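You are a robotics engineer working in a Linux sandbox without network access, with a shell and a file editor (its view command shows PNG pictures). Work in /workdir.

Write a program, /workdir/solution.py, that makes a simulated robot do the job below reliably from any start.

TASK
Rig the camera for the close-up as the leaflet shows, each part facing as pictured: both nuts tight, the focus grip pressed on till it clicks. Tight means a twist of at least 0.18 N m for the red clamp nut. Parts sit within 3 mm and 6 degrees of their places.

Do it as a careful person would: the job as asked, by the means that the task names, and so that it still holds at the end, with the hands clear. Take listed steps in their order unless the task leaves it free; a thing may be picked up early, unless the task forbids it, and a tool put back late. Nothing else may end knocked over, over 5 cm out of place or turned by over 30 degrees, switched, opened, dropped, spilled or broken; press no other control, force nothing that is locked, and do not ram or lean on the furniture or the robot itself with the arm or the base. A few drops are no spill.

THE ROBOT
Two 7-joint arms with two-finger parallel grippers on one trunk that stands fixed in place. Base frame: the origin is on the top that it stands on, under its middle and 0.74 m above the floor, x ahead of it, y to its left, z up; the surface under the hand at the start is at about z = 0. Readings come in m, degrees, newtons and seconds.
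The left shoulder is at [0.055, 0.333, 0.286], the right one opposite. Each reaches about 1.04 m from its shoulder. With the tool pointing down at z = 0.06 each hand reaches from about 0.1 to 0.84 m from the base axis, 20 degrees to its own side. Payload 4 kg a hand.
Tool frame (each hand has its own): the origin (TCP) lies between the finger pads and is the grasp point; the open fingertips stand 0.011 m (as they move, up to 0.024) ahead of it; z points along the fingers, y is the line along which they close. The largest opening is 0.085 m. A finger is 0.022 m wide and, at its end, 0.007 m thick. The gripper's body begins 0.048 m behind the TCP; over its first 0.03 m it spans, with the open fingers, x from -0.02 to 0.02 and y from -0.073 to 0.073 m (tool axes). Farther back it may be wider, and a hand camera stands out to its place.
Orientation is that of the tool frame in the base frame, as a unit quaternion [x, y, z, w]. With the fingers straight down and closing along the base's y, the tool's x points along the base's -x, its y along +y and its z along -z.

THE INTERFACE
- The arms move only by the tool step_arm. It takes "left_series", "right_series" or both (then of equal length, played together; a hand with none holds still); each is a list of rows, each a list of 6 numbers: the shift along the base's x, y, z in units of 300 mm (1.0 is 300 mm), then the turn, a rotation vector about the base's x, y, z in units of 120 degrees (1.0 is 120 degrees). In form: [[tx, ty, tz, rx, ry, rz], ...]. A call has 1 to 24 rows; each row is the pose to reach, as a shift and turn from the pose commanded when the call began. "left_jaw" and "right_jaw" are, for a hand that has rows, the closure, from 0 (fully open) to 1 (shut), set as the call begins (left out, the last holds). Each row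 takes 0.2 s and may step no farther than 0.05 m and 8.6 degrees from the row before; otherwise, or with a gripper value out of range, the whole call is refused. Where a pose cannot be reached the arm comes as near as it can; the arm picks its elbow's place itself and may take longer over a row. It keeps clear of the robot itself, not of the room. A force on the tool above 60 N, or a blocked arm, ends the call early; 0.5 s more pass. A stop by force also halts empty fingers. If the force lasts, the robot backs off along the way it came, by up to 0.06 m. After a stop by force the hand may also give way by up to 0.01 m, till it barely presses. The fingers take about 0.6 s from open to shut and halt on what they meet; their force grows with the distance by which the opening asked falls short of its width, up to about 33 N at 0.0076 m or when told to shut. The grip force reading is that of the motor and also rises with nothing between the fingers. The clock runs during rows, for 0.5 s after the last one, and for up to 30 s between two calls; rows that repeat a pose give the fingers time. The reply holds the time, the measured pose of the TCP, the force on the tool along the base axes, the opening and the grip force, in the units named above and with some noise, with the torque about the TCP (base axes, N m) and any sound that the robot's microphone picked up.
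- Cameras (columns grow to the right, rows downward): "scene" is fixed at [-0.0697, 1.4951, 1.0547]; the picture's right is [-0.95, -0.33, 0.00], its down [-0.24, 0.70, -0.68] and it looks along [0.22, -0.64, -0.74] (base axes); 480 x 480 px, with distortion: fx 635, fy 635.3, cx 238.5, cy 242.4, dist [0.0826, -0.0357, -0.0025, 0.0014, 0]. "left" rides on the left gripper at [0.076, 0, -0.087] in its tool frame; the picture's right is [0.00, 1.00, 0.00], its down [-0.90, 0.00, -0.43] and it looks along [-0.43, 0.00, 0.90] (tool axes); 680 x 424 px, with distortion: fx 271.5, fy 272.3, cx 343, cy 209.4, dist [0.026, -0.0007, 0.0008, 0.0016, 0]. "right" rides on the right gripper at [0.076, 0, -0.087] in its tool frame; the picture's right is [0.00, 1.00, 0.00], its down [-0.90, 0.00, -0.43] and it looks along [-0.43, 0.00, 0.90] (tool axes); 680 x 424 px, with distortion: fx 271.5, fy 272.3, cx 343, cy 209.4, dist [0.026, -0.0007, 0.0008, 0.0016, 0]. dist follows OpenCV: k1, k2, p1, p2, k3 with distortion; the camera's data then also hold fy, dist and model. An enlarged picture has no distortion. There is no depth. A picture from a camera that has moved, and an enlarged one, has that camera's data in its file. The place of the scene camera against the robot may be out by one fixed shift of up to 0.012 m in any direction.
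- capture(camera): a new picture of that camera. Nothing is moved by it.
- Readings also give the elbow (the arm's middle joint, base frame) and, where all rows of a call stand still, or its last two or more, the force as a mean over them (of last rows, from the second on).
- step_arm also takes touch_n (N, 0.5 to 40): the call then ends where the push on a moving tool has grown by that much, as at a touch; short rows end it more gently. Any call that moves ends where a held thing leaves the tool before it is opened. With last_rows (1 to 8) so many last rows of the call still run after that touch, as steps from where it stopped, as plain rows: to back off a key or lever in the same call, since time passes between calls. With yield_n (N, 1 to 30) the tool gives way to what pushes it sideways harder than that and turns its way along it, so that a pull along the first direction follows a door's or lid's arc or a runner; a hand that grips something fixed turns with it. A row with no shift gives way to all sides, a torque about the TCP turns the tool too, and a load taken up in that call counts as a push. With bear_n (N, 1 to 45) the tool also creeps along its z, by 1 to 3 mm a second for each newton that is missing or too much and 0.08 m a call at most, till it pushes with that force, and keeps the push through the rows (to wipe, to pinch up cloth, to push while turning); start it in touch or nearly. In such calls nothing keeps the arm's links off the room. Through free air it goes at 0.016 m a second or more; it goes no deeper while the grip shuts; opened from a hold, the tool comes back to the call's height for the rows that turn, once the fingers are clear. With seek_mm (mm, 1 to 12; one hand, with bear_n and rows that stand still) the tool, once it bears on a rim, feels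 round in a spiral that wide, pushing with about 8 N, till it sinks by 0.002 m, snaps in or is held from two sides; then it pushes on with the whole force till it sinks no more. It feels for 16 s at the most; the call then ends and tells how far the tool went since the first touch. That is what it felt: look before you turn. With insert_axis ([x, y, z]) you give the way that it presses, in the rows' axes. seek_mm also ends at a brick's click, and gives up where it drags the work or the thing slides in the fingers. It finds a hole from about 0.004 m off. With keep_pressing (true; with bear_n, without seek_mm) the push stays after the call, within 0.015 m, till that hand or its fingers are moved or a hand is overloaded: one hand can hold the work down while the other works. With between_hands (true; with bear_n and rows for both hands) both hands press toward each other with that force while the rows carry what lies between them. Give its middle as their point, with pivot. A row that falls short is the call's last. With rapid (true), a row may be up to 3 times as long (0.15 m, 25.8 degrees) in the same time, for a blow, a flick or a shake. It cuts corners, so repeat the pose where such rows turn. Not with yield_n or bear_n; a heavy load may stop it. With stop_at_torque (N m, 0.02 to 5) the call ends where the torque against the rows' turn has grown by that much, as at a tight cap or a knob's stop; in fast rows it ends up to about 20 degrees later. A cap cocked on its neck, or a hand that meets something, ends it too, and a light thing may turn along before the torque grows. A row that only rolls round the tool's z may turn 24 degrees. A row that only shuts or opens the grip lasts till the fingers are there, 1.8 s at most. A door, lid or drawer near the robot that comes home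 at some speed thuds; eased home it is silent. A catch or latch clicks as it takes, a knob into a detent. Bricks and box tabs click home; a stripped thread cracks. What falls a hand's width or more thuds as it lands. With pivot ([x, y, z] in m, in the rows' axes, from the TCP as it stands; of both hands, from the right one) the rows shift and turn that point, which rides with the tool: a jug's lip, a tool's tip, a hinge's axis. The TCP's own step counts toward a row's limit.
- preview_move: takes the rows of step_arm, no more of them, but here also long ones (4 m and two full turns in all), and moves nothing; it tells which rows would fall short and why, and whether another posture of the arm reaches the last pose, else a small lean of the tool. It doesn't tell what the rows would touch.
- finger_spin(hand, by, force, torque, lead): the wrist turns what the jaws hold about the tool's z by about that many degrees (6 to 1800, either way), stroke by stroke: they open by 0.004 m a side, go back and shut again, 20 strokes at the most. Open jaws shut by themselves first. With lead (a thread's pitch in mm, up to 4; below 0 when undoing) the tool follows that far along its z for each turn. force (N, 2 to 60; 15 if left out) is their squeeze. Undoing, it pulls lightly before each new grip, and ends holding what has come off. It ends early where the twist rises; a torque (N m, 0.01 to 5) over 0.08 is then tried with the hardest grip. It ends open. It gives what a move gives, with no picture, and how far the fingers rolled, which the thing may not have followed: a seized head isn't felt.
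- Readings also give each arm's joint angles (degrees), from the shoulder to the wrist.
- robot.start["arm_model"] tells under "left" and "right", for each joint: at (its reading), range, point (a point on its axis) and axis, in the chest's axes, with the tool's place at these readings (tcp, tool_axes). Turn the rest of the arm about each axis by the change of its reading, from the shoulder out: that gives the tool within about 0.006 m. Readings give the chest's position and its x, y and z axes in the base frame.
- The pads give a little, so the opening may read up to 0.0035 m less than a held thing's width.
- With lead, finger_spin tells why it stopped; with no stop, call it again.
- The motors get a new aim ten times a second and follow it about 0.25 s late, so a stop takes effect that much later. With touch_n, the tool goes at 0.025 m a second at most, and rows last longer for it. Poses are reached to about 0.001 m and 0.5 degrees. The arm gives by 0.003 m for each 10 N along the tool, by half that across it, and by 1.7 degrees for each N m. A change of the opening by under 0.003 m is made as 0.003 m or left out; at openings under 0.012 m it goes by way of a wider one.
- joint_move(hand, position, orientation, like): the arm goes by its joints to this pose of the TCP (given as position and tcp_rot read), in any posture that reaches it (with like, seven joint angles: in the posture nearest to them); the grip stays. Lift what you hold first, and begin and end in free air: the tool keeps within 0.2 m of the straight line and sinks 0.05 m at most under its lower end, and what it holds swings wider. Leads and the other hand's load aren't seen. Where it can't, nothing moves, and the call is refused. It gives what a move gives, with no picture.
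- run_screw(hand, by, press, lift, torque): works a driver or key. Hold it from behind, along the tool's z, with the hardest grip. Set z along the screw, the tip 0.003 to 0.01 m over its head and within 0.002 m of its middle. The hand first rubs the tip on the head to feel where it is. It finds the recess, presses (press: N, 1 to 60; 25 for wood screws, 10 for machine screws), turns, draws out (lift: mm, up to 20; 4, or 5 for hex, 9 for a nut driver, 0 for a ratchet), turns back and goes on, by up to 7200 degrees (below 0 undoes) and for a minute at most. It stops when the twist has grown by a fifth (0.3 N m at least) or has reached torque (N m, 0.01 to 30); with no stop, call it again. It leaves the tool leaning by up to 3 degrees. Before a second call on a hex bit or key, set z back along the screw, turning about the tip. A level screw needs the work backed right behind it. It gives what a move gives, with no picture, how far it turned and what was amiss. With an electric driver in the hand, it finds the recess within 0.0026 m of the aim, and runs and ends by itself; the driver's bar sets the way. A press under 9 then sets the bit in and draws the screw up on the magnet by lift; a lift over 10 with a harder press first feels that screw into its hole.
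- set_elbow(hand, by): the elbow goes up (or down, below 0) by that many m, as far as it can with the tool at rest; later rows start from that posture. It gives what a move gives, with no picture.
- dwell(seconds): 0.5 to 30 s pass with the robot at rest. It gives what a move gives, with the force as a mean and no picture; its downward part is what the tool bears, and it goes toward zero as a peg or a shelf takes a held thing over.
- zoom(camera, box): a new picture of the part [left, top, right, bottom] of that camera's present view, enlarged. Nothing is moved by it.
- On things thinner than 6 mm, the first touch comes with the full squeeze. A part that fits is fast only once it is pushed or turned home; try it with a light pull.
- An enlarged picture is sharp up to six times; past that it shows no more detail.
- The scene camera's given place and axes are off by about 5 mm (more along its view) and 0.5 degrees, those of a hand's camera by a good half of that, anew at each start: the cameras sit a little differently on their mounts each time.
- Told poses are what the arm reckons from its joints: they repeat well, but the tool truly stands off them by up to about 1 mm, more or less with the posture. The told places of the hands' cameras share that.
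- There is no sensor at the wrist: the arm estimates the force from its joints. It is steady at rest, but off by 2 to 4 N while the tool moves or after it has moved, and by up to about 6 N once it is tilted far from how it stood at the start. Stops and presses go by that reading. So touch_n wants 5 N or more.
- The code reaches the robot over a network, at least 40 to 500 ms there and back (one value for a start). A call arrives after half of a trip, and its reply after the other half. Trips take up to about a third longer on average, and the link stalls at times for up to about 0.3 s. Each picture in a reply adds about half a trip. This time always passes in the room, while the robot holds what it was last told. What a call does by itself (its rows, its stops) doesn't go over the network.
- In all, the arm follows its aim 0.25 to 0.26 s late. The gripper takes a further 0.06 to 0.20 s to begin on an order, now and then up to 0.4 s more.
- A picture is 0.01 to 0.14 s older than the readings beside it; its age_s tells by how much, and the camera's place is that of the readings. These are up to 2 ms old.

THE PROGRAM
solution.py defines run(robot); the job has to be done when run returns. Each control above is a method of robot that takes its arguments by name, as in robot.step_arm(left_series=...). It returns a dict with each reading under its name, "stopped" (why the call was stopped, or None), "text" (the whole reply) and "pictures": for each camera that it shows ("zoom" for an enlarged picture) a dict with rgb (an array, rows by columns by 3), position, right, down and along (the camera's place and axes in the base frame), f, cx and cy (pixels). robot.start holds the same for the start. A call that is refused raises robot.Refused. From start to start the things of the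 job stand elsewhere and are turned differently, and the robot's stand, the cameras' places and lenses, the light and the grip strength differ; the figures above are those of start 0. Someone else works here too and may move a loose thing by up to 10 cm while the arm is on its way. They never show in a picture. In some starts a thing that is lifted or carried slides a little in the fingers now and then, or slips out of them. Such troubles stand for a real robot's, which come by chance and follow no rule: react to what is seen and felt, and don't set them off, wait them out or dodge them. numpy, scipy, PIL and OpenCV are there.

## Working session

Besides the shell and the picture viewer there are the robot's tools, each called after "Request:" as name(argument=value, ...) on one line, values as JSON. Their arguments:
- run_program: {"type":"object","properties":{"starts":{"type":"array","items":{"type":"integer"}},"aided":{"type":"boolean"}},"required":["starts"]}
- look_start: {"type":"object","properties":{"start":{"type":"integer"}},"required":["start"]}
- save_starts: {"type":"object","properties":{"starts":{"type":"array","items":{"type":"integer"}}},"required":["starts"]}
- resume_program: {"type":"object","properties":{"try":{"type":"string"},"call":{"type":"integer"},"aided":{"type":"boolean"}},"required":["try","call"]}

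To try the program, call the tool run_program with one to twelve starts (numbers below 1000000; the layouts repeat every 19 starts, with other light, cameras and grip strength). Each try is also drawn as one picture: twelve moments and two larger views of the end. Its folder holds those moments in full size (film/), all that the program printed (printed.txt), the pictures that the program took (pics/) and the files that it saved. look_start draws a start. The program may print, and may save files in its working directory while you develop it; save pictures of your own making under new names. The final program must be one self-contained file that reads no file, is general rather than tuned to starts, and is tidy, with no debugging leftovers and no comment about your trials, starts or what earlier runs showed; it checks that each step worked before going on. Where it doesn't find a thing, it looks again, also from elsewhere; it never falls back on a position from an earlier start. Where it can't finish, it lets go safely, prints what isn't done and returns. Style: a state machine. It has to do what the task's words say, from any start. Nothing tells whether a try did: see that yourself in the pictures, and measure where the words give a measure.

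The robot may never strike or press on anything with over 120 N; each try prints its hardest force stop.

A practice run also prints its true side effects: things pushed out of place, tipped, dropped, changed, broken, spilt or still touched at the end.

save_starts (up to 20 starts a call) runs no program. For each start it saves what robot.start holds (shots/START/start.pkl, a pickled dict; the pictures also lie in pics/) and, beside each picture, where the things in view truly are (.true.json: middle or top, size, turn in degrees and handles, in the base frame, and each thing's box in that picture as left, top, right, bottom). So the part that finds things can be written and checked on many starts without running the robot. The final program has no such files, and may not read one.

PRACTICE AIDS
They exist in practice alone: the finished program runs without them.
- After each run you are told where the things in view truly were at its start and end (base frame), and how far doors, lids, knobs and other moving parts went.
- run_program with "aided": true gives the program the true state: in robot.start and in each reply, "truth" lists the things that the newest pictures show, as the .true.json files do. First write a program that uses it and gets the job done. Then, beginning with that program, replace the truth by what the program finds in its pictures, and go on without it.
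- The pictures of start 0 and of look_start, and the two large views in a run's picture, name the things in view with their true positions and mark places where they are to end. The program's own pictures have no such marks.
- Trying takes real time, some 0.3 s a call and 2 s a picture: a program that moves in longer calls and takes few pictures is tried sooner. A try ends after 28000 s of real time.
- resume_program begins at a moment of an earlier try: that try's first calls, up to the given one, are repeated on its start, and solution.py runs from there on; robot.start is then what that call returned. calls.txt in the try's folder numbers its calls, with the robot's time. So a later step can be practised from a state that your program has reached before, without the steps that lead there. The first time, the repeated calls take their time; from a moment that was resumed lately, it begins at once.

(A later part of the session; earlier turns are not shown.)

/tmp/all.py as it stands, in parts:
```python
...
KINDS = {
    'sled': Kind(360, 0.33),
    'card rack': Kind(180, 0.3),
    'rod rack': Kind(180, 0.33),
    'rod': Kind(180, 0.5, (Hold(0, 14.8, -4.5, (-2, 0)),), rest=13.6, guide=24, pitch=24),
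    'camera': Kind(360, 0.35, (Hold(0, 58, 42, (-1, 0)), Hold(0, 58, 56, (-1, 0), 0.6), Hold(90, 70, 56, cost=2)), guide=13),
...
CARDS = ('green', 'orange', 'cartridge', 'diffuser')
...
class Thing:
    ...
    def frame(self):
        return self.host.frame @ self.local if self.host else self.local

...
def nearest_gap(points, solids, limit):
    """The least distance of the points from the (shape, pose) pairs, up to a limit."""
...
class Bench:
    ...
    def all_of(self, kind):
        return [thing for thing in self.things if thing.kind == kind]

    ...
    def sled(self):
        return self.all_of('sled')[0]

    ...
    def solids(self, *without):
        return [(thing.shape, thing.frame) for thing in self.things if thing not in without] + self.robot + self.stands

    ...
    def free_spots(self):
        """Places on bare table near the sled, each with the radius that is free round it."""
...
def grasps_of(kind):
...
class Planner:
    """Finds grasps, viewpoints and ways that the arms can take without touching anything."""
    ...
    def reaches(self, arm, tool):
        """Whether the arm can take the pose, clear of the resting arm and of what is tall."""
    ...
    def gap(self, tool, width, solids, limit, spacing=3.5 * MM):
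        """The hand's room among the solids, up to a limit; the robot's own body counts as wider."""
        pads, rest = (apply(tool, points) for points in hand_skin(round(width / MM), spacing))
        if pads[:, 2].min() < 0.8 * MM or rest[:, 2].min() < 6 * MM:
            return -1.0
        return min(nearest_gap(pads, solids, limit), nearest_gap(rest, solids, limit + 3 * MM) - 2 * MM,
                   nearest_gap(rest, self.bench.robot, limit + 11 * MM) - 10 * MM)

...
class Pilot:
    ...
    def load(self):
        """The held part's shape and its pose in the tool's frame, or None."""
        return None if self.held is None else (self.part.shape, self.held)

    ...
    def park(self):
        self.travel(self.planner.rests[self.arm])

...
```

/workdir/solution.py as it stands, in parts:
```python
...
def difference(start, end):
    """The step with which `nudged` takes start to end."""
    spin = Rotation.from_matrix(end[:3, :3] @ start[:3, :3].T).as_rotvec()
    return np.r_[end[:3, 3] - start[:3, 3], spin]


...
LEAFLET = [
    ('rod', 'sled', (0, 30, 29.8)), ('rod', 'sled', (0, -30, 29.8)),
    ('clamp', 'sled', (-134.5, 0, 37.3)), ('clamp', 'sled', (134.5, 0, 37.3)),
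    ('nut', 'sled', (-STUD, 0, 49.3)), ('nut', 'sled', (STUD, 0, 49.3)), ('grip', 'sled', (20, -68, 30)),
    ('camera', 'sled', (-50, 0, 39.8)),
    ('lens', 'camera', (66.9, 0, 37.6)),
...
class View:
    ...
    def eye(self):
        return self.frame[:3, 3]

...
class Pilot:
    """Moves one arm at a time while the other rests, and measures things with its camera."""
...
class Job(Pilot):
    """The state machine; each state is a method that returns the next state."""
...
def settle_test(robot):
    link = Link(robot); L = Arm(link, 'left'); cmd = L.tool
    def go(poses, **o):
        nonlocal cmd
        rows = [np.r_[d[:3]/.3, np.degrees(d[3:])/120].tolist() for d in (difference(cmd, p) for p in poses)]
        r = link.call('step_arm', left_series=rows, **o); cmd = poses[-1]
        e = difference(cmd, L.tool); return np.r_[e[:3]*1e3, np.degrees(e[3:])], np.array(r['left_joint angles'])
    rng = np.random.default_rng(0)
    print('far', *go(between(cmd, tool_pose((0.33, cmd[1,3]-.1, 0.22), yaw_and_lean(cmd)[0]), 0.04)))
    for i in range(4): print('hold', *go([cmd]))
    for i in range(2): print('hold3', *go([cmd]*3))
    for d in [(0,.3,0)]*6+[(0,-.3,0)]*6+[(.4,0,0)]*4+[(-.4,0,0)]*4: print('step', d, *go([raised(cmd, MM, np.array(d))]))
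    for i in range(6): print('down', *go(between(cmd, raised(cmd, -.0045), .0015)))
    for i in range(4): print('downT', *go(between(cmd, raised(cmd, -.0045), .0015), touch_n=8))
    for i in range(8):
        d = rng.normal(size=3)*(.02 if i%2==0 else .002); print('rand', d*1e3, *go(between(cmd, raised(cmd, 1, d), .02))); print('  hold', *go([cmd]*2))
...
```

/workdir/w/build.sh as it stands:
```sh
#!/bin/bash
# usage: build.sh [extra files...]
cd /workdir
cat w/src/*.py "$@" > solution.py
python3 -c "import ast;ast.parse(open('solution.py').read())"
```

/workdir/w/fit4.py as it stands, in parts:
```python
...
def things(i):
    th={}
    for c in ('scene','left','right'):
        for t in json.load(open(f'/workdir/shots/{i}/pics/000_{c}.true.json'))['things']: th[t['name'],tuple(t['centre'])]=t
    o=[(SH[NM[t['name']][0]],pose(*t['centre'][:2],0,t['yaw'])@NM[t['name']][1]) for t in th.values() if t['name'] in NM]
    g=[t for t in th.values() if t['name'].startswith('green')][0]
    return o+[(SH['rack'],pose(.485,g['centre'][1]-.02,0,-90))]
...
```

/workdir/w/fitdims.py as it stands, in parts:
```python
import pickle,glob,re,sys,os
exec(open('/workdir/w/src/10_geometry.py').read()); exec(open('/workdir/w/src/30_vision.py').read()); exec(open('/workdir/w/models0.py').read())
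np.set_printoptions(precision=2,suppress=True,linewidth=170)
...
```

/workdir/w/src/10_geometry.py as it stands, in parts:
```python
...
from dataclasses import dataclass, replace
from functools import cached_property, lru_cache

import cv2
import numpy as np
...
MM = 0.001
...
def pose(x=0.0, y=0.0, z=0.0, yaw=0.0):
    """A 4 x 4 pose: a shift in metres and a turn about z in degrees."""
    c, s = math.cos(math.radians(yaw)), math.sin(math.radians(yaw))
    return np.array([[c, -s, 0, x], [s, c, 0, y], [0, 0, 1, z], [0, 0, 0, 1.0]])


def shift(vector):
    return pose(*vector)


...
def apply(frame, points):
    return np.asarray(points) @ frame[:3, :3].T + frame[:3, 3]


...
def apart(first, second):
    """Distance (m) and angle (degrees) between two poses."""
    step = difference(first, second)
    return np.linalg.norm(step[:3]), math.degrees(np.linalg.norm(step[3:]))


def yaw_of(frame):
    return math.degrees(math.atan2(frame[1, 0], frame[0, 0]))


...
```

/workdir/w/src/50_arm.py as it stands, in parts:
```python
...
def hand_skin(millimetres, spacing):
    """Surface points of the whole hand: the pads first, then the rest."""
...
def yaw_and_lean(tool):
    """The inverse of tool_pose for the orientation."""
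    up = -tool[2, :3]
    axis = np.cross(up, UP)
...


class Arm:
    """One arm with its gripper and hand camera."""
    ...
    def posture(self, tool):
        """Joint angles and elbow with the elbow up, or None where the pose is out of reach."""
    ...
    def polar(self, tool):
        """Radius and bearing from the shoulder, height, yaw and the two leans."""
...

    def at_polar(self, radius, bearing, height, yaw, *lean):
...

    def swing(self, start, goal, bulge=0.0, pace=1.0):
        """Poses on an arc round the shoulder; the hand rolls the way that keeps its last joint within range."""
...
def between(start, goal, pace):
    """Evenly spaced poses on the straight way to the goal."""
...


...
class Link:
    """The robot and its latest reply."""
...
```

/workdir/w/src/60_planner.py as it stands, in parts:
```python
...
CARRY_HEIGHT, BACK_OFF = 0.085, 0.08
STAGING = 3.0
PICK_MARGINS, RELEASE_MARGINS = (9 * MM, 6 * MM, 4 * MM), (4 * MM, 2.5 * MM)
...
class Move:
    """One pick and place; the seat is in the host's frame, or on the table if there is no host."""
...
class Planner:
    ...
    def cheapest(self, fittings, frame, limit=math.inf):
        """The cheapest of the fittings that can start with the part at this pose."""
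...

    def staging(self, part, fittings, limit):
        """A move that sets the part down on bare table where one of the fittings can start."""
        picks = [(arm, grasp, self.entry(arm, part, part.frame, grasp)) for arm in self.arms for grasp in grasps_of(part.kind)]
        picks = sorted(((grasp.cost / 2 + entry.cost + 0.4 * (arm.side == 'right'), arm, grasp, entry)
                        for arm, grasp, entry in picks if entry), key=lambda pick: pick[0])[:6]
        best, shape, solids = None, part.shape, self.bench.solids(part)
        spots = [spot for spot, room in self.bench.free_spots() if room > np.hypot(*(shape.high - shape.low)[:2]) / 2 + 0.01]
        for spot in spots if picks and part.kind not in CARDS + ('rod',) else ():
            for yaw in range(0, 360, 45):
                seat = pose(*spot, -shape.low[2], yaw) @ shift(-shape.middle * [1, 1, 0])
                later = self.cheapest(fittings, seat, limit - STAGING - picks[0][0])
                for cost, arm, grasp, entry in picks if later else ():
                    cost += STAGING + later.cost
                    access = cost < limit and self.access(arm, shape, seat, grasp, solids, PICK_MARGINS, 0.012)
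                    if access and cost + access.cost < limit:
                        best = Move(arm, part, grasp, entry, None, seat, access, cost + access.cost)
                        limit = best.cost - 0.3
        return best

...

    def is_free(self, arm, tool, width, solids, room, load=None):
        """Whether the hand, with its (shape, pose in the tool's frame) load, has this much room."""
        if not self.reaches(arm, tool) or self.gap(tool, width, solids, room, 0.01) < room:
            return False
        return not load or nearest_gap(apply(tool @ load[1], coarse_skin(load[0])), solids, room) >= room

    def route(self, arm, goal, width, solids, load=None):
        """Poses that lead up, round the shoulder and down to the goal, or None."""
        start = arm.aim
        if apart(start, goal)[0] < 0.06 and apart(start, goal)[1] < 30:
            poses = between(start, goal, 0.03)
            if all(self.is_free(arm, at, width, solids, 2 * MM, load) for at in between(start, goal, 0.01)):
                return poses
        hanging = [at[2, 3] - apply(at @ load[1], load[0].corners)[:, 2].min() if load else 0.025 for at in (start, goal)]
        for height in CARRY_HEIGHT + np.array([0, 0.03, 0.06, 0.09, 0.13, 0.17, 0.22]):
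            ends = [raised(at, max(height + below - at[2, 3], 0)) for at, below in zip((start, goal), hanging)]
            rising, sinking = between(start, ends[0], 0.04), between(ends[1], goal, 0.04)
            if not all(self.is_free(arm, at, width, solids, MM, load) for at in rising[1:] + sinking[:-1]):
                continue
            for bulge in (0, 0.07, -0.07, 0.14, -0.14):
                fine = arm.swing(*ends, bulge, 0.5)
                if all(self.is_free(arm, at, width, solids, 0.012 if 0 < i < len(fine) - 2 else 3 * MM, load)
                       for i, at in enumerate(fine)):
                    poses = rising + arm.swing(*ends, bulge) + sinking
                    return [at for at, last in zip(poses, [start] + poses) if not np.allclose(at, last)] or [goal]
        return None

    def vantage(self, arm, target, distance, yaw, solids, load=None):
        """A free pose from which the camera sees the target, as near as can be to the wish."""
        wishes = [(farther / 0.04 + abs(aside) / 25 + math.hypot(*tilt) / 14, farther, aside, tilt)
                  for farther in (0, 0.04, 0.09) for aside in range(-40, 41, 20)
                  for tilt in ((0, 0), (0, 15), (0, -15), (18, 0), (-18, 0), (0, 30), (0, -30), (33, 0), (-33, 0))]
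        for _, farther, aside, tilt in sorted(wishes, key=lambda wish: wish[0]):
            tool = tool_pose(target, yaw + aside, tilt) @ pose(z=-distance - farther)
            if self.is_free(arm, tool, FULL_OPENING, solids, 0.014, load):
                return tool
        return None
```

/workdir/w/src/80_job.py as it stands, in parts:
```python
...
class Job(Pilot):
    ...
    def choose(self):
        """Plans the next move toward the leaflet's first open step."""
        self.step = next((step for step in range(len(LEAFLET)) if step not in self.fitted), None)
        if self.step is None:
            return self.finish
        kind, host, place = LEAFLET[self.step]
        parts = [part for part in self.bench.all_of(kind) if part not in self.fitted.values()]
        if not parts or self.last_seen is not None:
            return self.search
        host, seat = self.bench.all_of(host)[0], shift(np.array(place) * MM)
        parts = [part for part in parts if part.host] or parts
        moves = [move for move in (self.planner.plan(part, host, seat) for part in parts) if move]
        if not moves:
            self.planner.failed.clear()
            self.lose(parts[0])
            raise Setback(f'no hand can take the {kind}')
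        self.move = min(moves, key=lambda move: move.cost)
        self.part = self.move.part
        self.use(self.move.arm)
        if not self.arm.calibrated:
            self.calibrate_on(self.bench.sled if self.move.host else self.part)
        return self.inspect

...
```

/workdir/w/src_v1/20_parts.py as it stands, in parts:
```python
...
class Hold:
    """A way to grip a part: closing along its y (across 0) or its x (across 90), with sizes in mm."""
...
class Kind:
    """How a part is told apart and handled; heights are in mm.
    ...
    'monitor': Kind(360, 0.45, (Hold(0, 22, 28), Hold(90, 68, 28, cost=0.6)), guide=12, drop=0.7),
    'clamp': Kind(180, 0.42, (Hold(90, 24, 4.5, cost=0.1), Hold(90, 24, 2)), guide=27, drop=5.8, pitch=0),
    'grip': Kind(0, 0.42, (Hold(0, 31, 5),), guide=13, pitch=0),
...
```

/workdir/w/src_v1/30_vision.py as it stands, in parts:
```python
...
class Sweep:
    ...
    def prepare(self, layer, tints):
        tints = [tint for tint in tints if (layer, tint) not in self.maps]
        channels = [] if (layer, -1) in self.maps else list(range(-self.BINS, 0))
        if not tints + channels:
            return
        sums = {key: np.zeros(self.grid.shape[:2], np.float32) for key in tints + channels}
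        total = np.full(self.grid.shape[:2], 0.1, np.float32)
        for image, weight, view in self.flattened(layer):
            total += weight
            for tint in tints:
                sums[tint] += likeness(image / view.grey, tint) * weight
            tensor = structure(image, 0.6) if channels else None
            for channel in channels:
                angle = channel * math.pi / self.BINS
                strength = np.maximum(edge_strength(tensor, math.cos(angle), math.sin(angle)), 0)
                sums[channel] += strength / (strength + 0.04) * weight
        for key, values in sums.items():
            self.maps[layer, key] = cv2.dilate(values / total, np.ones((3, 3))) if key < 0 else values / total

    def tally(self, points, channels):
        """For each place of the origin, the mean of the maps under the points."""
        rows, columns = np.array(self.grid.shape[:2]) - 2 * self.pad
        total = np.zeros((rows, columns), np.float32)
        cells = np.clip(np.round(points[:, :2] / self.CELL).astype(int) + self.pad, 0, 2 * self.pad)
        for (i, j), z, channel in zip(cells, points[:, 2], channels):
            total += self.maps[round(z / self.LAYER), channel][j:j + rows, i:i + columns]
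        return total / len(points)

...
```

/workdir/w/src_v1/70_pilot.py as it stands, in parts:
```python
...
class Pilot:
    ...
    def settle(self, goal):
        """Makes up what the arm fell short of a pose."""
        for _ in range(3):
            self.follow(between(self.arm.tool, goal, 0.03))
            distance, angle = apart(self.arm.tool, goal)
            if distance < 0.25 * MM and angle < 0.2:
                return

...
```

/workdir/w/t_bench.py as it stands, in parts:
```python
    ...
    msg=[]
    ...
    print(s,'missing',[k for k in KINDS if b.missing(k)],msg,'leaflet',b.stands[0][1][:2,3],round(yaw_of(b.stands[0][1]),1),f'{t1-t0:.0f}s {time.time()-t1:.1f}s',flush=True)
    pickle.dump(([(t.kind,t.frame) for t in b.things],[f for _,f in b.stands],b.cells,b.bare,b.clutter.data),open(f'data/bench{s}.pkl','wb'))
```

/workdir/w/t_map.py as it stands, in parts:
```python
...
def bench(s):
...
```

View /workdir/w/a.png

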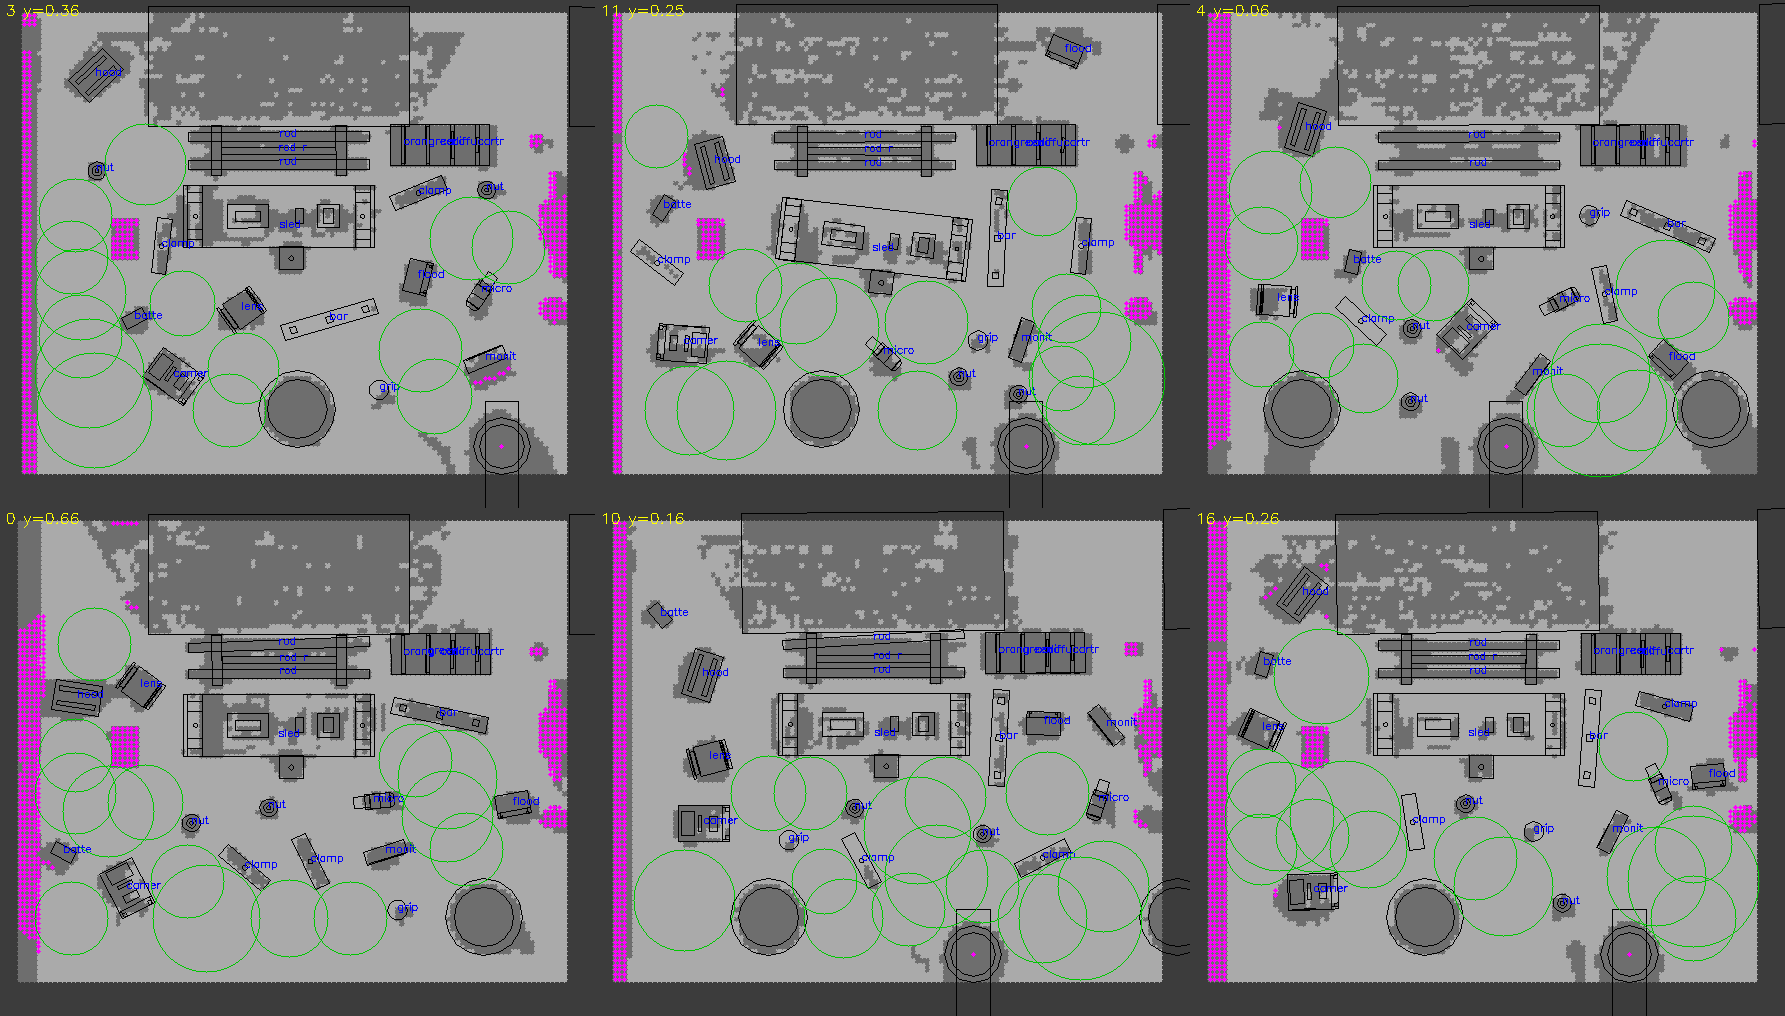

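```bash
cd /workdir; python3 - <<'EOF'
p='/workdir/w/src/20_parts.py'; s=open(p).read()
s=s.replace("""    'clamp': Kind(180, 0.42, (Hold(90, 24, 4.5, cost=0.1), Hold(90, 24, 2)), guide=27, drop=5.8, pitch=0),""",
"""    'clamp': Kind(180, 0.42, (Hold(90, 24, 2), Hold(90, 24, 2, (0, 32), 2), Hold(90, 24, 2, (0, -32), 2)),
                  guide=27, drop=7.8, pitch=0),""")
open(p,'w').write(s)
EOF
cat > /tmp/t1.py <<'EOF'
exec(open('/workdir/w/t_plan.py').read().split("for s in map")[0])
s=11
b=bench(s); link=Link(Rob(s)); arms=[Arm(link,'left'),Arm(link,'right')]
for a in arms: setpose(a,park(a,b.sled.frame[1,3]))
P=Planner(b,arms)
nut=min(b.all_of('nut'),key=lambda t:t.frame[0,3]); print(nut.frame[:3,3], yaw_of(nut.frame))
for a in arms:
  for g in grasps_of('nut'):
    tool=nut.frame@g.tool
    gp=P.gap(tool,g.width+.008,b.solids(nut),.02)
    if gp>0: print(a.side,g.pitch,round(yaw_and_lean(tool)[0]),'z',tool[:3,2],'gap',round(gp*1e3,1),'posture',a.posture(tool) and a.posture(tool)[0].round(), P.reaches(a,tool))
EOF
python3 /tmp/t1.py | grep -v None | head -30; python3 /tmp/t1.py | grep -c None; grep -n "clamp" runs/015_start9/printed.txt | head; grep -n -A8 "step 2 clamp" runs/015_start9/printed.txt | cut -c1-200
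```

```text
[0.084 0.012 0.   ] 0.0031487299690260402
0
24:t=180 c94 v33 step 2 clamp left p0 w24 open 42/32 cost 0.1 
35:t=220 c122 v41 step 3 clamp left p0 w24 open 42/32 cost 0.1 
24:t=180 c94 v33 step 2 clamp left p0 w24 open 42/32 cost 0.1 
25-   c99 v35 inspect [e0.96 c0.74 x2.0 s0.75] (0.0004 0.0198) [ 0.17 -0.06  0.  ]
26-   c101 v35 at grasp [-0.19  0.61  0.3  -1.52  1.14  3.2 ]
27-   c102 v35 gripped 0.0241 40.4000 [-0.09  0.41  0.5  -1.52  1.14  3.2 ]
28-   c103 v36 in hand [e0.94 c0.58 x1.0 s0.60] [-0.4   0.11 -0.32  0.12 -8.33 -3.14]
29-   c109 v37 carried [e0.73 c0.84 x1.0 s0.59] [ 2.37 -0.49 -1.2  -0.61 53.29 -5.1 ] 0.0241
30-   c110 v38 assembly 0.7102 [-0.47  0.05 -0.11  0.14  0.57 -1.26]
31-   c114 v39 carried [e0.95 c0.88 x1.0 s0.79] [ -2.05   0.22   2.64   0.54 -38.98   6.95] 0.0241
32-   c115 v40 assembly 0.7356 [-0.12  0.06 -0.    0.11  1.04 -1.34]
```

```bash
cd /workdir; python3 - <<'EOF'
p='/workdir/w/src/20_parts.py'; s=open(p).read()
s=s.replace("""(Hold(90, 24, 2), Hold(90, 24, 2, (0, 32), 2), Hold(90, 24, 2, (0, -32), 2)),
                  guide=27, drop=7.8, pitch=0),""",
"""(Hold(90, 24, 2), *(Hold(90, 24, 4.5, (0, y), 0.1 + abs(y) / 16) for y in (0, 32, -32))),
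                  guide=27, drop=5.8, pitch=0),""")
open(p,'w').write(s)
EOF
cat > /tmp/t1.py <<'EOF'
exec(open('/workdir/w/t_plan.py').read().split("for s in map")[0])
s=11
b=bench(s); link=Link(Rob(s)); arms=[Arm(link,'left'),Arm(link,'right')]
for a in arms: setpose(a,park(a,b.sled.frame[1,3]))
P=Planner(b,arms)
nut=min(b.all_of('nut'),key=lambda t:t.frame[0,3]); print(nut.frame[:3,3], yaw_of(nut.frame))
for g in grasps_of('nut'):
    tool=nut.frame@g.tool
    if tool[0,2]>-.2 or abs(g.pitch)<24: continue
    pads, rest = (apply(tool, points) for points in hand_skin(37, .0035))
    hits=[(t.kind,round(1e3*nearest_gap(rest,[(t.shape,t.frame)],.01))) for t in b.things if nearest_gap(rest,[(t.shape,t.frame)],.01)<.01]
    print(g.pitch,'z',tool[:3,2].round(2),'low',round(pads[:,2].min()*1e3,1),round(rest[:,2].min()*1e3),'robot',round(nearest_gap(rest,b.robot,.03)*1e3),hits,[ (a.posture(tool)[0][4:6].round() if a.posture(tool) else None) for a in arms])
EOF
python3 /tmp/t1.py | head -40
```

```text
[0.084 0.012 0.   ] 0.0031487299690260402
24 z [-0.41 -0.   -0.91] low 7.3 36 robot -5 [] [array([-40.,  35.]), array([-38.,  37.])]
24 z [-0.35 -0.2  -0.91] low 7.3 36 robot -5 [('monitor', 8)] [array([-75.,  25.]), array([-21.,  48.])]
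24 z [-0.2  -0.35 -0.91] low 7.3 36 robot -5 [('monitor', -5)] [None, array([-9., 55.])]
-24 z [-0.2   0.35 -0.91] low 7.3 37 robot -10 [('monitor', -4)] [array([-9., 52.]), None]
-24 z [-0.35  0.2  -0.91] low 7.3 37 robot 2 [('monitor', 7)] [array([-22.,  45.]), array([-70.,  26.])]
-24 z [-0.41 -0.   -0.91] low 7.3 37 robot 4 [('monitor', 4)] [array([-40.,  35.]), array([-38.,  37.])]
-24 z [-0.35 -0.2  -0.91] low 7.3 37 robot 4 [('monitor', 8)] [array([-75.,  25.]), array([-21.,  48.])]
-24 z [-0.2  -0.35 -0.91] low 7.3 37 robot 0 [('monitor', -5)] [None, array([-9., 55.])]
24 z [-0.2   0.35 -0.91] low 7.3 36 robot -9 [('monitor', -5)] [array([-9., 52.]), None]
24 z [-0.35  0.2  -0.91] low 7.3 36 robot -5 [('monitor', 6)] [array([-22.,  45.]), array([-70.,  26.])]
36 z [-0.59 -0.   -0.81] low 7.2 30 robot 5 [('monitor', 7)] [array([-42.,  47.]), array([-42.,  48.])]
36 z [-0.51 -0.29 -0.81] low 7.2 30 robot 4 [('monitor', 2)] [array([-78.,  36.]), array([-24.,  62.])]
36 z [-0.29 -0.51 -0.81] low 7.2 30 robot -3 [('monitor', -6)] [None, array([-10.,  71.])]
-36 z [-0.29  0.51 -0.81] low 7.2 31 robot 1 [('monitor', -4)] [array([-10.,  67.]), None]
-36 z [-0.51  0.29 -0.81] low 7.2 31 robot 10 [('monitor', 0)] [array([-24.,  59.]), array([-76.,  37.])]
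-36 z [-0.59 -0.   -0.81] low 7.2 31 robot 21 [('monitor', -8)] [array([-42.,  47.]), array([-42.,  48.])]
-36 z [-0.51 -0.29 -0.81] low 7.2 31 robot 9 [('monitor', 1)] [array([-78.,  36.]), array([-24.,  62.])]
-36 z [-0.29 -0.51 -0.81] low 7.2 31 robot 5 [('monitor', -7)] [None, array([-10.,  71.])]
36 z [-0.29  0.51 -0.81] low 7.2 30 robot 0 [('monitor', -6)] [array([-10.,  67.]), None]
36 z [-0.51  0.29 -0.81] low 7.2 30 robot 1 [('monitor', -1)] [array([-24.,  59.]), array([-76.,  37.])]
48 z [-0.74 -0.   -0.67] low 7.1 24 robot 16 [('monitor', -7)] [array([-42.,  58.]), array([-43.,  60.])]
48 z [-0.64 -0.37 -0.67] low 7.1 24 robot 10 [('monitor', -6)] [array([-74.,  47.]), array([-25.,  75.])]
48 z [-0.37 -0.64 -0.67] low 7.1 24 robot 9 [('monitor', -6)] [None, array([-11.,  86.])]
-48 z [-0.37  0.64 -0.67] low 7.1 5 robot 7 [('monitor', -5)] [array([-11.,  82.]), None]
-48 z [-0.64  0.37 -0.67] low 7.1 5 robot 16 [('monitor', -6)] [array([-25.,  72.]), array([-75.,  48.])]
-48 z [-0.74 -0.   -0.67] low 7.1 5 robot 29 [('monitor', -10)] [array([-42.,  58.]), array([-43.,  60.])]
-48 z [-0.64 -0.37 -0.67] low 7.1 5 robot 23 [('monitor', -5), ('grip', -4)] [array([-74.,  47.]), array([-25.,  75.])]
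-48 z [-0.37 -0.64 -0.67] low 7.1 5 robot 18 [('monitor', -7), ('grip', 8), ('nut', 0)] [None, array([-11.,  86.])]
48 z [-0.37  0.64 -0.67] low 7.1 24 robot 4 [('monitor', -6)] [array([-11.,  82.]), None]
48 z [-0.64  0.37 -0.67] low 7.1 24 robot 12 [('monitor', -6)] [array([-25.,  72.]), array([-75.,  48.])]
60 z [-0.87 -0.   -0.5 ] low 6.9 17 robot 30 [('monitor', -8)] [array([-42.,  69.]), array([-43.,  71.])]
60 z [-0.75 -0.43 -0.5 ] low 6.9 17 robot 22 [('monitor', -9), ('grip', 1)] [array([-69.,  57.]), array([-27.,  88.])]
60 z [-0.43 -0.75 -0.5 ] low 6.9 17 robot 18 [('monitor', -7), ('grip', 7), ('nut', 5)] [None, array([-13., 100.])]
60 z [-0.43  0.75 -0.5 ] low 6.9 17 robot 9 [('monitor', -5)] [array([-12.,  96.]), None]
60 z [-0.75  0.43 -0.5 ] low 6.9 17 robot 23 [('monitor', -9)] [array([-26.,  85.]), array([-70.,  58.])]
```

```bash
cd /workdir; python3 - <<'EOF'
p='/workdir/w/src/60_planner.py'; s=open(p).read()
a=s.index("    def staging(self"); b=s.index("    def is_free(self")
s=s[:a]+'''    def staging(self, part, cost_from, limit=math.inf):
        """A move that sets the part down on bare table; cost_from(pose, limit) prices going on from there."""
        if part.kind in CARDS + ('rod',):
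            return None
        picks = [(arm, grasp, self.entry(arm, part, part.frame, grasp)) for arm in self.arms for grasp in grasps_of(part.kind)]
        picks = sorted(((STAGING + grasp.cost / 2 + entry.cost + 0.4 * (arm.side == 'right'), arm, grasp, entry)
                        for arm, grasp, entry in picks if entry), key=lambda pick: pick[0])[:6]
        best, shape, solids = None, part.shape, self.bench.solids(part)
        spots = [spot for spot, room in self.bench.free_spots() if room > np.hypot(*(shape.high - shape.low)[:2]) / 2 + 0.01]
        for spot in spots if picks else ():
            for yaw in range(0, 360, 45):
                seat = pose(*spot, -shape.low[2], yaw) @ shift(-shape.middle * [1, 1, 0])
                later = cost_from(seat, limit - picks[0][0])
                for cost, arm, grasp, entry in picks:
                    access = cost + later < limit and self.access(arm, shape, seat, grasp, solids, PICK_MARGINS, 0.012)
                    if access and cost + later + access.cost < limit:
                        best = Move(arm, part, grasp, entry, None, seat, access, cost + later + access.cost)
                        limit = best.cost - 0.3
        return best

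    def plan(self, part, host, seat):
        """The next move that brings the part toward its seat, or None."""
        def cost_from(frame, limit):
            move = self.cheapest(fittings, frame, limit)
            return move.cost if move else math.inf

        fittings = self.fittings(part, host, seat)
        direct = self.cheapest(fittings, part.frame)
        if fittings and (not direct or direct.cost > fittings[0].cost + STAGING):
            return self.staging(part, cost_from, direct.cost if direct else math.inf) or direct
        return direct

    def clearing(self, part, host, seat):
        """A move that takes a loose neighbour out of the way to the part or to its seat, or None."""
        places = np.array([part.centre, (host.frame @ seat)[:3, 3]])

        def nearness(point):
            return np.linalg.norm(places - point, axis=1).min()

        loose = [thing for thing in self.bench.things if thing is not part and not thing.host and KINDS[thing.kind].holds]
        for other in sorted(loose, key=lambda thing: nearness(thing.centre))[:4]:
            self.bench.things.remove(other)
            helps = self.plan(part, host, seat)
            self.bench.things.append(other)
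            move = helps and self.staging(other, lambda frame, _: 0.0 if nearness(frame[:3, 3]) > 0.17 else math.inf)
            if move:
                return move
        return None

'''+s[b:]
a=s.index("    def route(self"); b=s.index("    def vantage(self")
s=s[:a]+'''    def route(self, arm, goal, width, solids, load=None):
        """Poses that lead up, round the shoulder and down to the goal, or None."""
        def free(poses, room):
            return all(self.is_free(arm, at, width, solids, room, load) for at in poses)

        def tops(end, height, shifts):
            """The poses that can be reached in a straight line from an end, higher and farther in or out."""
            hanging = end[2, 3] - apply(end @ load[1], load[0].corners)[:, 2].min() if load else 0.025
            radius, bearing, z, yaw, *lean = arm.polar(end)
            options = (arm.at_polar(radius + out, bearing, max(z, height + hanging), yaw, *(lean if abs(out) < 0.1 else ()))
                       for out in shifts)
            return [top for top in options if free(between(end, top, 0.025), MM)]

        start = arm.aim
        if apart(start, goal)[0] < 0.06 and apart(start, goal)[1] < 30 and free(between(start, goal, 0.01), 2 * MM):
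            return between(start, goal, 0.03)
        for shifts in ((0,), (0, -0.06, 0.06, -0.15, 0.15)):
            for height in CARRY_HEIGHT + np.array([0, 0.03, 0.06, 0.09, 0.13, 0.17, 0.22]):
                for ends in product(tops(start, height, shifts), tops(goal, height, shifts)):
                    for bulge in (0, 0.07, -0.07, 0.14, -0.14):
                        fine = arm.swing(*ends, bulge, 0.5)
                        if all(arm.posture(at) for at in fine) and free(fine[1:-2], 0.012) and free(fine[:1] + fine[-2:], 3 * MM):
                            poses = between(start, ends[0], 0.04) + arm.swing(*ends, bulge) + between(ends[1], goal, 0.04)
                            return [at for at, last in zip(poses, [start] + poses) if not np.allclose(at, last)] or [goal]
        return None

'''+s[b:]
open(p,'w').write(s)
p='/workdir/w/src/10_geometry.py'; s=open(p).read()
s=s.replace("from functools import cached_property, lru_cache\n","from functools import cached_property, lru_cache\nfrom itertools import product\n")
open(p,'w').write(s)
p='/workdir/w/src/80_job.py'; s=open(p).read()
s=s.replace("""        moves = [move for move in (self.planner.plan(part, host, seat) for part in parts) if move]
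        if not moves:
""","""        moves = [move for move in (self.planner.plan(part, host, seat) for part in parts) if move]
        if not moves and self.setbacks[self.step]:
            moves = [move for move in (self.planner.clearing(part, host, seat) for part in parts) if move]
        if not moves:
""")
open(p,'w').write(s)
p='/workdir/w/t_plan.py'; s=open(p).read()
s=s.replace("""            if not ms:
""","""            if not ms: ms=[m for m in (P.clearing(p,host,seat) for p in parts) if m]
            if not ms:
""").replace("range(3)","range(4)").replace("out.append(f\"{kind}:{m.arm","out.append(f\"{m.part.kind}:{m.arm")
open(p,'w').write(s)
EOF
(python3 w/t_plan.py 3 11 4 16 > /tmp/o1 &  python3 w/t_plan.py 0 10 6 9 > /tmp/o2; wait); cat /tmp/o1 /tmp/o2
```

```text
3 25s rod:l p0 w15 c1.7 q94 | clamp:l p0 w24 c2.1 q42 | clamp:l p0 w24 c2.1 q51 | grip:l STAGE p-24 w31 c3.4 q-1 | lens:r p12 w48 c1.0 q53 | bar:l STAGE p-24 w26 c3.4 q5
11 45s rod:l p0 w15 c1.0 q-99 | nut:l STAGE p-12 w29 c3.3 q-6 | monitor:l STAGE p-12 w22 c3.1 q-33 | nut:l STAGE p-36 w29 c4.0 q-18 | lens:l p-24 w48 c1.5 q-1 | bar:l STAGE p-24 w26 c4.3 q-22 | microphone:r STAGE p-24 w24 c3.8 q94
4 29s nut:r p0 w29 c0.9 q92 | lens:r p12 w48 c1.0 q13 | floodlight:l p-24 w37 c2.9 q-88
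16 31s clamp:r p0 w24 c2.9 q-66 | nut:l STAGE p-12 w29 c3.2 q-9 | bar:r STAGE p36 w26 c6.0 q-146
0 20s rod:NOPLAN(15) | grip:l STAGE p-24 w31 c3.4 q-2
10 36s rod:NOPLAN(30) | nut:r p0 w29 c0.9 q108 | grip:l STAGE p-24 w31 c3.4 q1 | bar:l p12 w26 c1.0 q-83
6 32s clamp:r STAGE p0 w24 c3.5 q-105 | clamp:l STAGE p-36 w24 c4.1 q-2 | nut:l STAGE p-24 w29 c3.4 q-3 | nut:r STAGE p-24 w29 c3.9 q-88 | bar:r STAGE p24 w26 c4.7 q-111
9 30s rod:l p0 w15 c1.2 q58
```

```bash
cd /workdir; df -h /workdir /tmp | cat; du -sh runs; free -m; cat > /tmp/m.py <<'EOF'
import sys, resource; sys.argv=['x','5']
exec(open('/workdir/w/t_bench.py').read().replace("    pickle.dump","    0 and pickle.dump"))
print(resource.getrusage(resource.RUSAGE_SELF).ru_maxrss/1024)
EOF
python3 /tmp/m.py; cat /sys/fs/cgroup/memory.max 2>/dev/null; nproc; cat > w/dbg.py <<'EOF'


# ---- development harness (not part of the final program)
import os, pickle, time, re, traceback, resource, builtins
np.set_printoptions(precision=1, suppress=True, linewidth=200)
JOB = None
START = int(re.findall(r'start(\d+)', os.getcwd())[-1])
COUNT = dict(calls=0, looks=0)
def brief(t): return ' | '.join(l for l in t.split('\n') if not re.match(r'(left_|right_|chest|time_s)', l) and 'joints allow' not in l)
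def note(*a):
    def f(v):
        if isinstance(v, Verdict): return f'[e{v.edges:.2f} c{v.colours:.2f} x{v.extent:.1f} s{v.score:.2f}]'
        if isinstance(v, (float, np.floating)): return f'{v:.3f}' if abs(v) > .1 else f'{v:.4f}'
        if isinstance(v, tuple): return '(' + ' '.join(f(x) for x in v) + ')'
        if isinstance(v, str): return brief(v)
        return re.sub(r'\s+', ' ', str(v))
    with open('notes.txt', 'a') as o: builtins.print(f"  c{COUNT['calls']} v{COUNT['looks']}", *map(f, a), file=o)
def print(*a, **k):
    note('!!', *a); builtins.print(f"c{COUNT['calls']} s{JOB.step}", *[str(x)[:110] for x in a], flush=True)
_call = Link.call
def call(self, name, **k):
    r = _call(self, name, **k); COUNT['calls'] += 1
    with open('log.txt', 'a') as f:
        sd = JOB.arm.side
        f.write(f"{COUNT['calls']} t={self.reply['time_s']} {STATE[0]} {name} { {a: (len(b) if 'series' in a else round(b, 2) if isinstance(b, float) else b) for a, b in k.items()} } p={self.reply[sd+'_position']} F={self.reply[sd+'_wrist_force']} w={self.reply[sd+'_grip_width']} q={self.reply[sd+'_joint angles']} {brief(r['text']) if name != 'zoom' else ''}\n")
    if 'heard' in r['text']: note('HEARD', STATE[0], r['text'])
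    return r
Link.call = call
_look = Pilot.look
def look(self, *a, **k):
    v = _look(self, *a, **k); COUNT['looks'] += 1
    os.makedirs('my', exist_ok=True); n = f"my/{COUNT['looks']:03d}"
    cv2.imwrite(n + '.png', v.rgb[..., ::-1])
    th = self.bench.things
    pickle.dump((v.frame, v.f, v.centre, [self.arm.tool], dict(width=self.arm.width, side=self.arm.side, corr=self.arm.correction, held=self.held,
        part=th.index(self.part) if self.part in th else None, things=[(t.kind, t.frame, th.index(t.host) if t.host in th else None) for t in th],
        stands=[f for _, f in self.bench.stands], state=STATE[0], step=self.step, truth=self.link.reply.get('truth'))), open(n + '.pkl', 'wb'))
    return v
Pilot.look = look
STATE = ['']
def traced(name):
    f = getattr(Job, name)
    def g(self):
        STATE[0] = name
        if name == 'inspect':
            m = self.move
            note(f"== t={self.link.reply['time_s']:.0f} step {self.step} {m.part.kind} {m.arm.side} p{m.grasp.pitch} w{m.grasp.width*1e3:.0f} open {m.entry.opening*1e3:.0f}/{m.exit.opening*1e3:.0f} cost {m.cost:.1f} {'' if m.host else 'STAGE'}")
        return f(self)
    g.__name__ = name
    setattr(Job, name, g)
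for n in ('survey', 'choose', 'search', 'inspect', 'grasp', 'carry', 'align', 'insert', 'tighten', 'press', 'release', 'verify', 'recover', 'review', 'finish'):
    if hasattr(Job, n): traced(n)
_cal = Pilot.calibrate_on
def cal(self, thing, *a):
    _cal(self, thing, *a); note('calibrated', self.arm.side, thing.kind, difference(np.eye(4), self.arm.correction) * 1e3, thing.frame[:3, 3] * 1e3, yaw_of(thing.frame))
Pilot.calibrate_on = cal
def run(robot):
    global JOB
    JOB = Job(robot)
    for s in range(len(LEAFLET)):
        if START in STEPS and s not in STEPS[START]: JOB.fitted[s] = None
    t = time.process_time()
    try: JOB.run()
    except Exception: note(traceback.format_exc()); builtins.print(traceback.format_exc()[-500:])
    builtins.print('END', JOB.link.reply['time_s'], COUNT, 'cpu', round(time.process_time() - t), 'MB', resource.getrusage(resource.RUSAGE_SELF).ru_maxrss // 1024)
STEPS = {}
EOF
w/build.sh w/dbg.py; python3 -m pyflakes solution.py 2>&1 | head
```

```text
Filesystem      Size  Used Avail Use% Mounted on
/dev/vda        252G  2.1G   80G   3% /
/dev/vda        252G  2.1G   80G   3% /
507M	runs
               total        used        free      shared  buff/cache   available
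Mem:            3984         332        3623          13         249        3651
Swap:              0           0           0
5 missing ['battery'] ['cartridge 1mm 5deg'] leaflet [0.515 0.06 ] 0.3 15s 0.6s
349.76171875
2
python3.13: No module named pyflakes
```

```bash
cd /workdir; python3 - <<'EOF'
p='/workdir/w/src/30_vision.py'; s=open(p).read()
s=s.replace("""            self.maps[layer, key] = cv2.dilate(values / total, np.ones((3, 3))) if key < 0 else values / total
""","""            levels = np.uint8(values / total * 255 + 0.5)
            self.maps[layer, key] = cv2.dilate(levels, np.ones((3, 3))) if key < 0 else levels
""").replace("total = np.zeros((rows, columns), np.float32)","total = np.zeros((rows, columns), np.uint32)").replace("return total / len(points)","return np.float32(total) / (255 * len(points))")
open(p,'w').write(s)
EOF
python3 /tmp/m.py; w/build.sh w/dbg.py
```

```text
5 missing ['battery'] ['cartridge 1mm 5deg'] leaflet [0.515 0.06 ] 0.3 14s 0.5s
229.82421875
```

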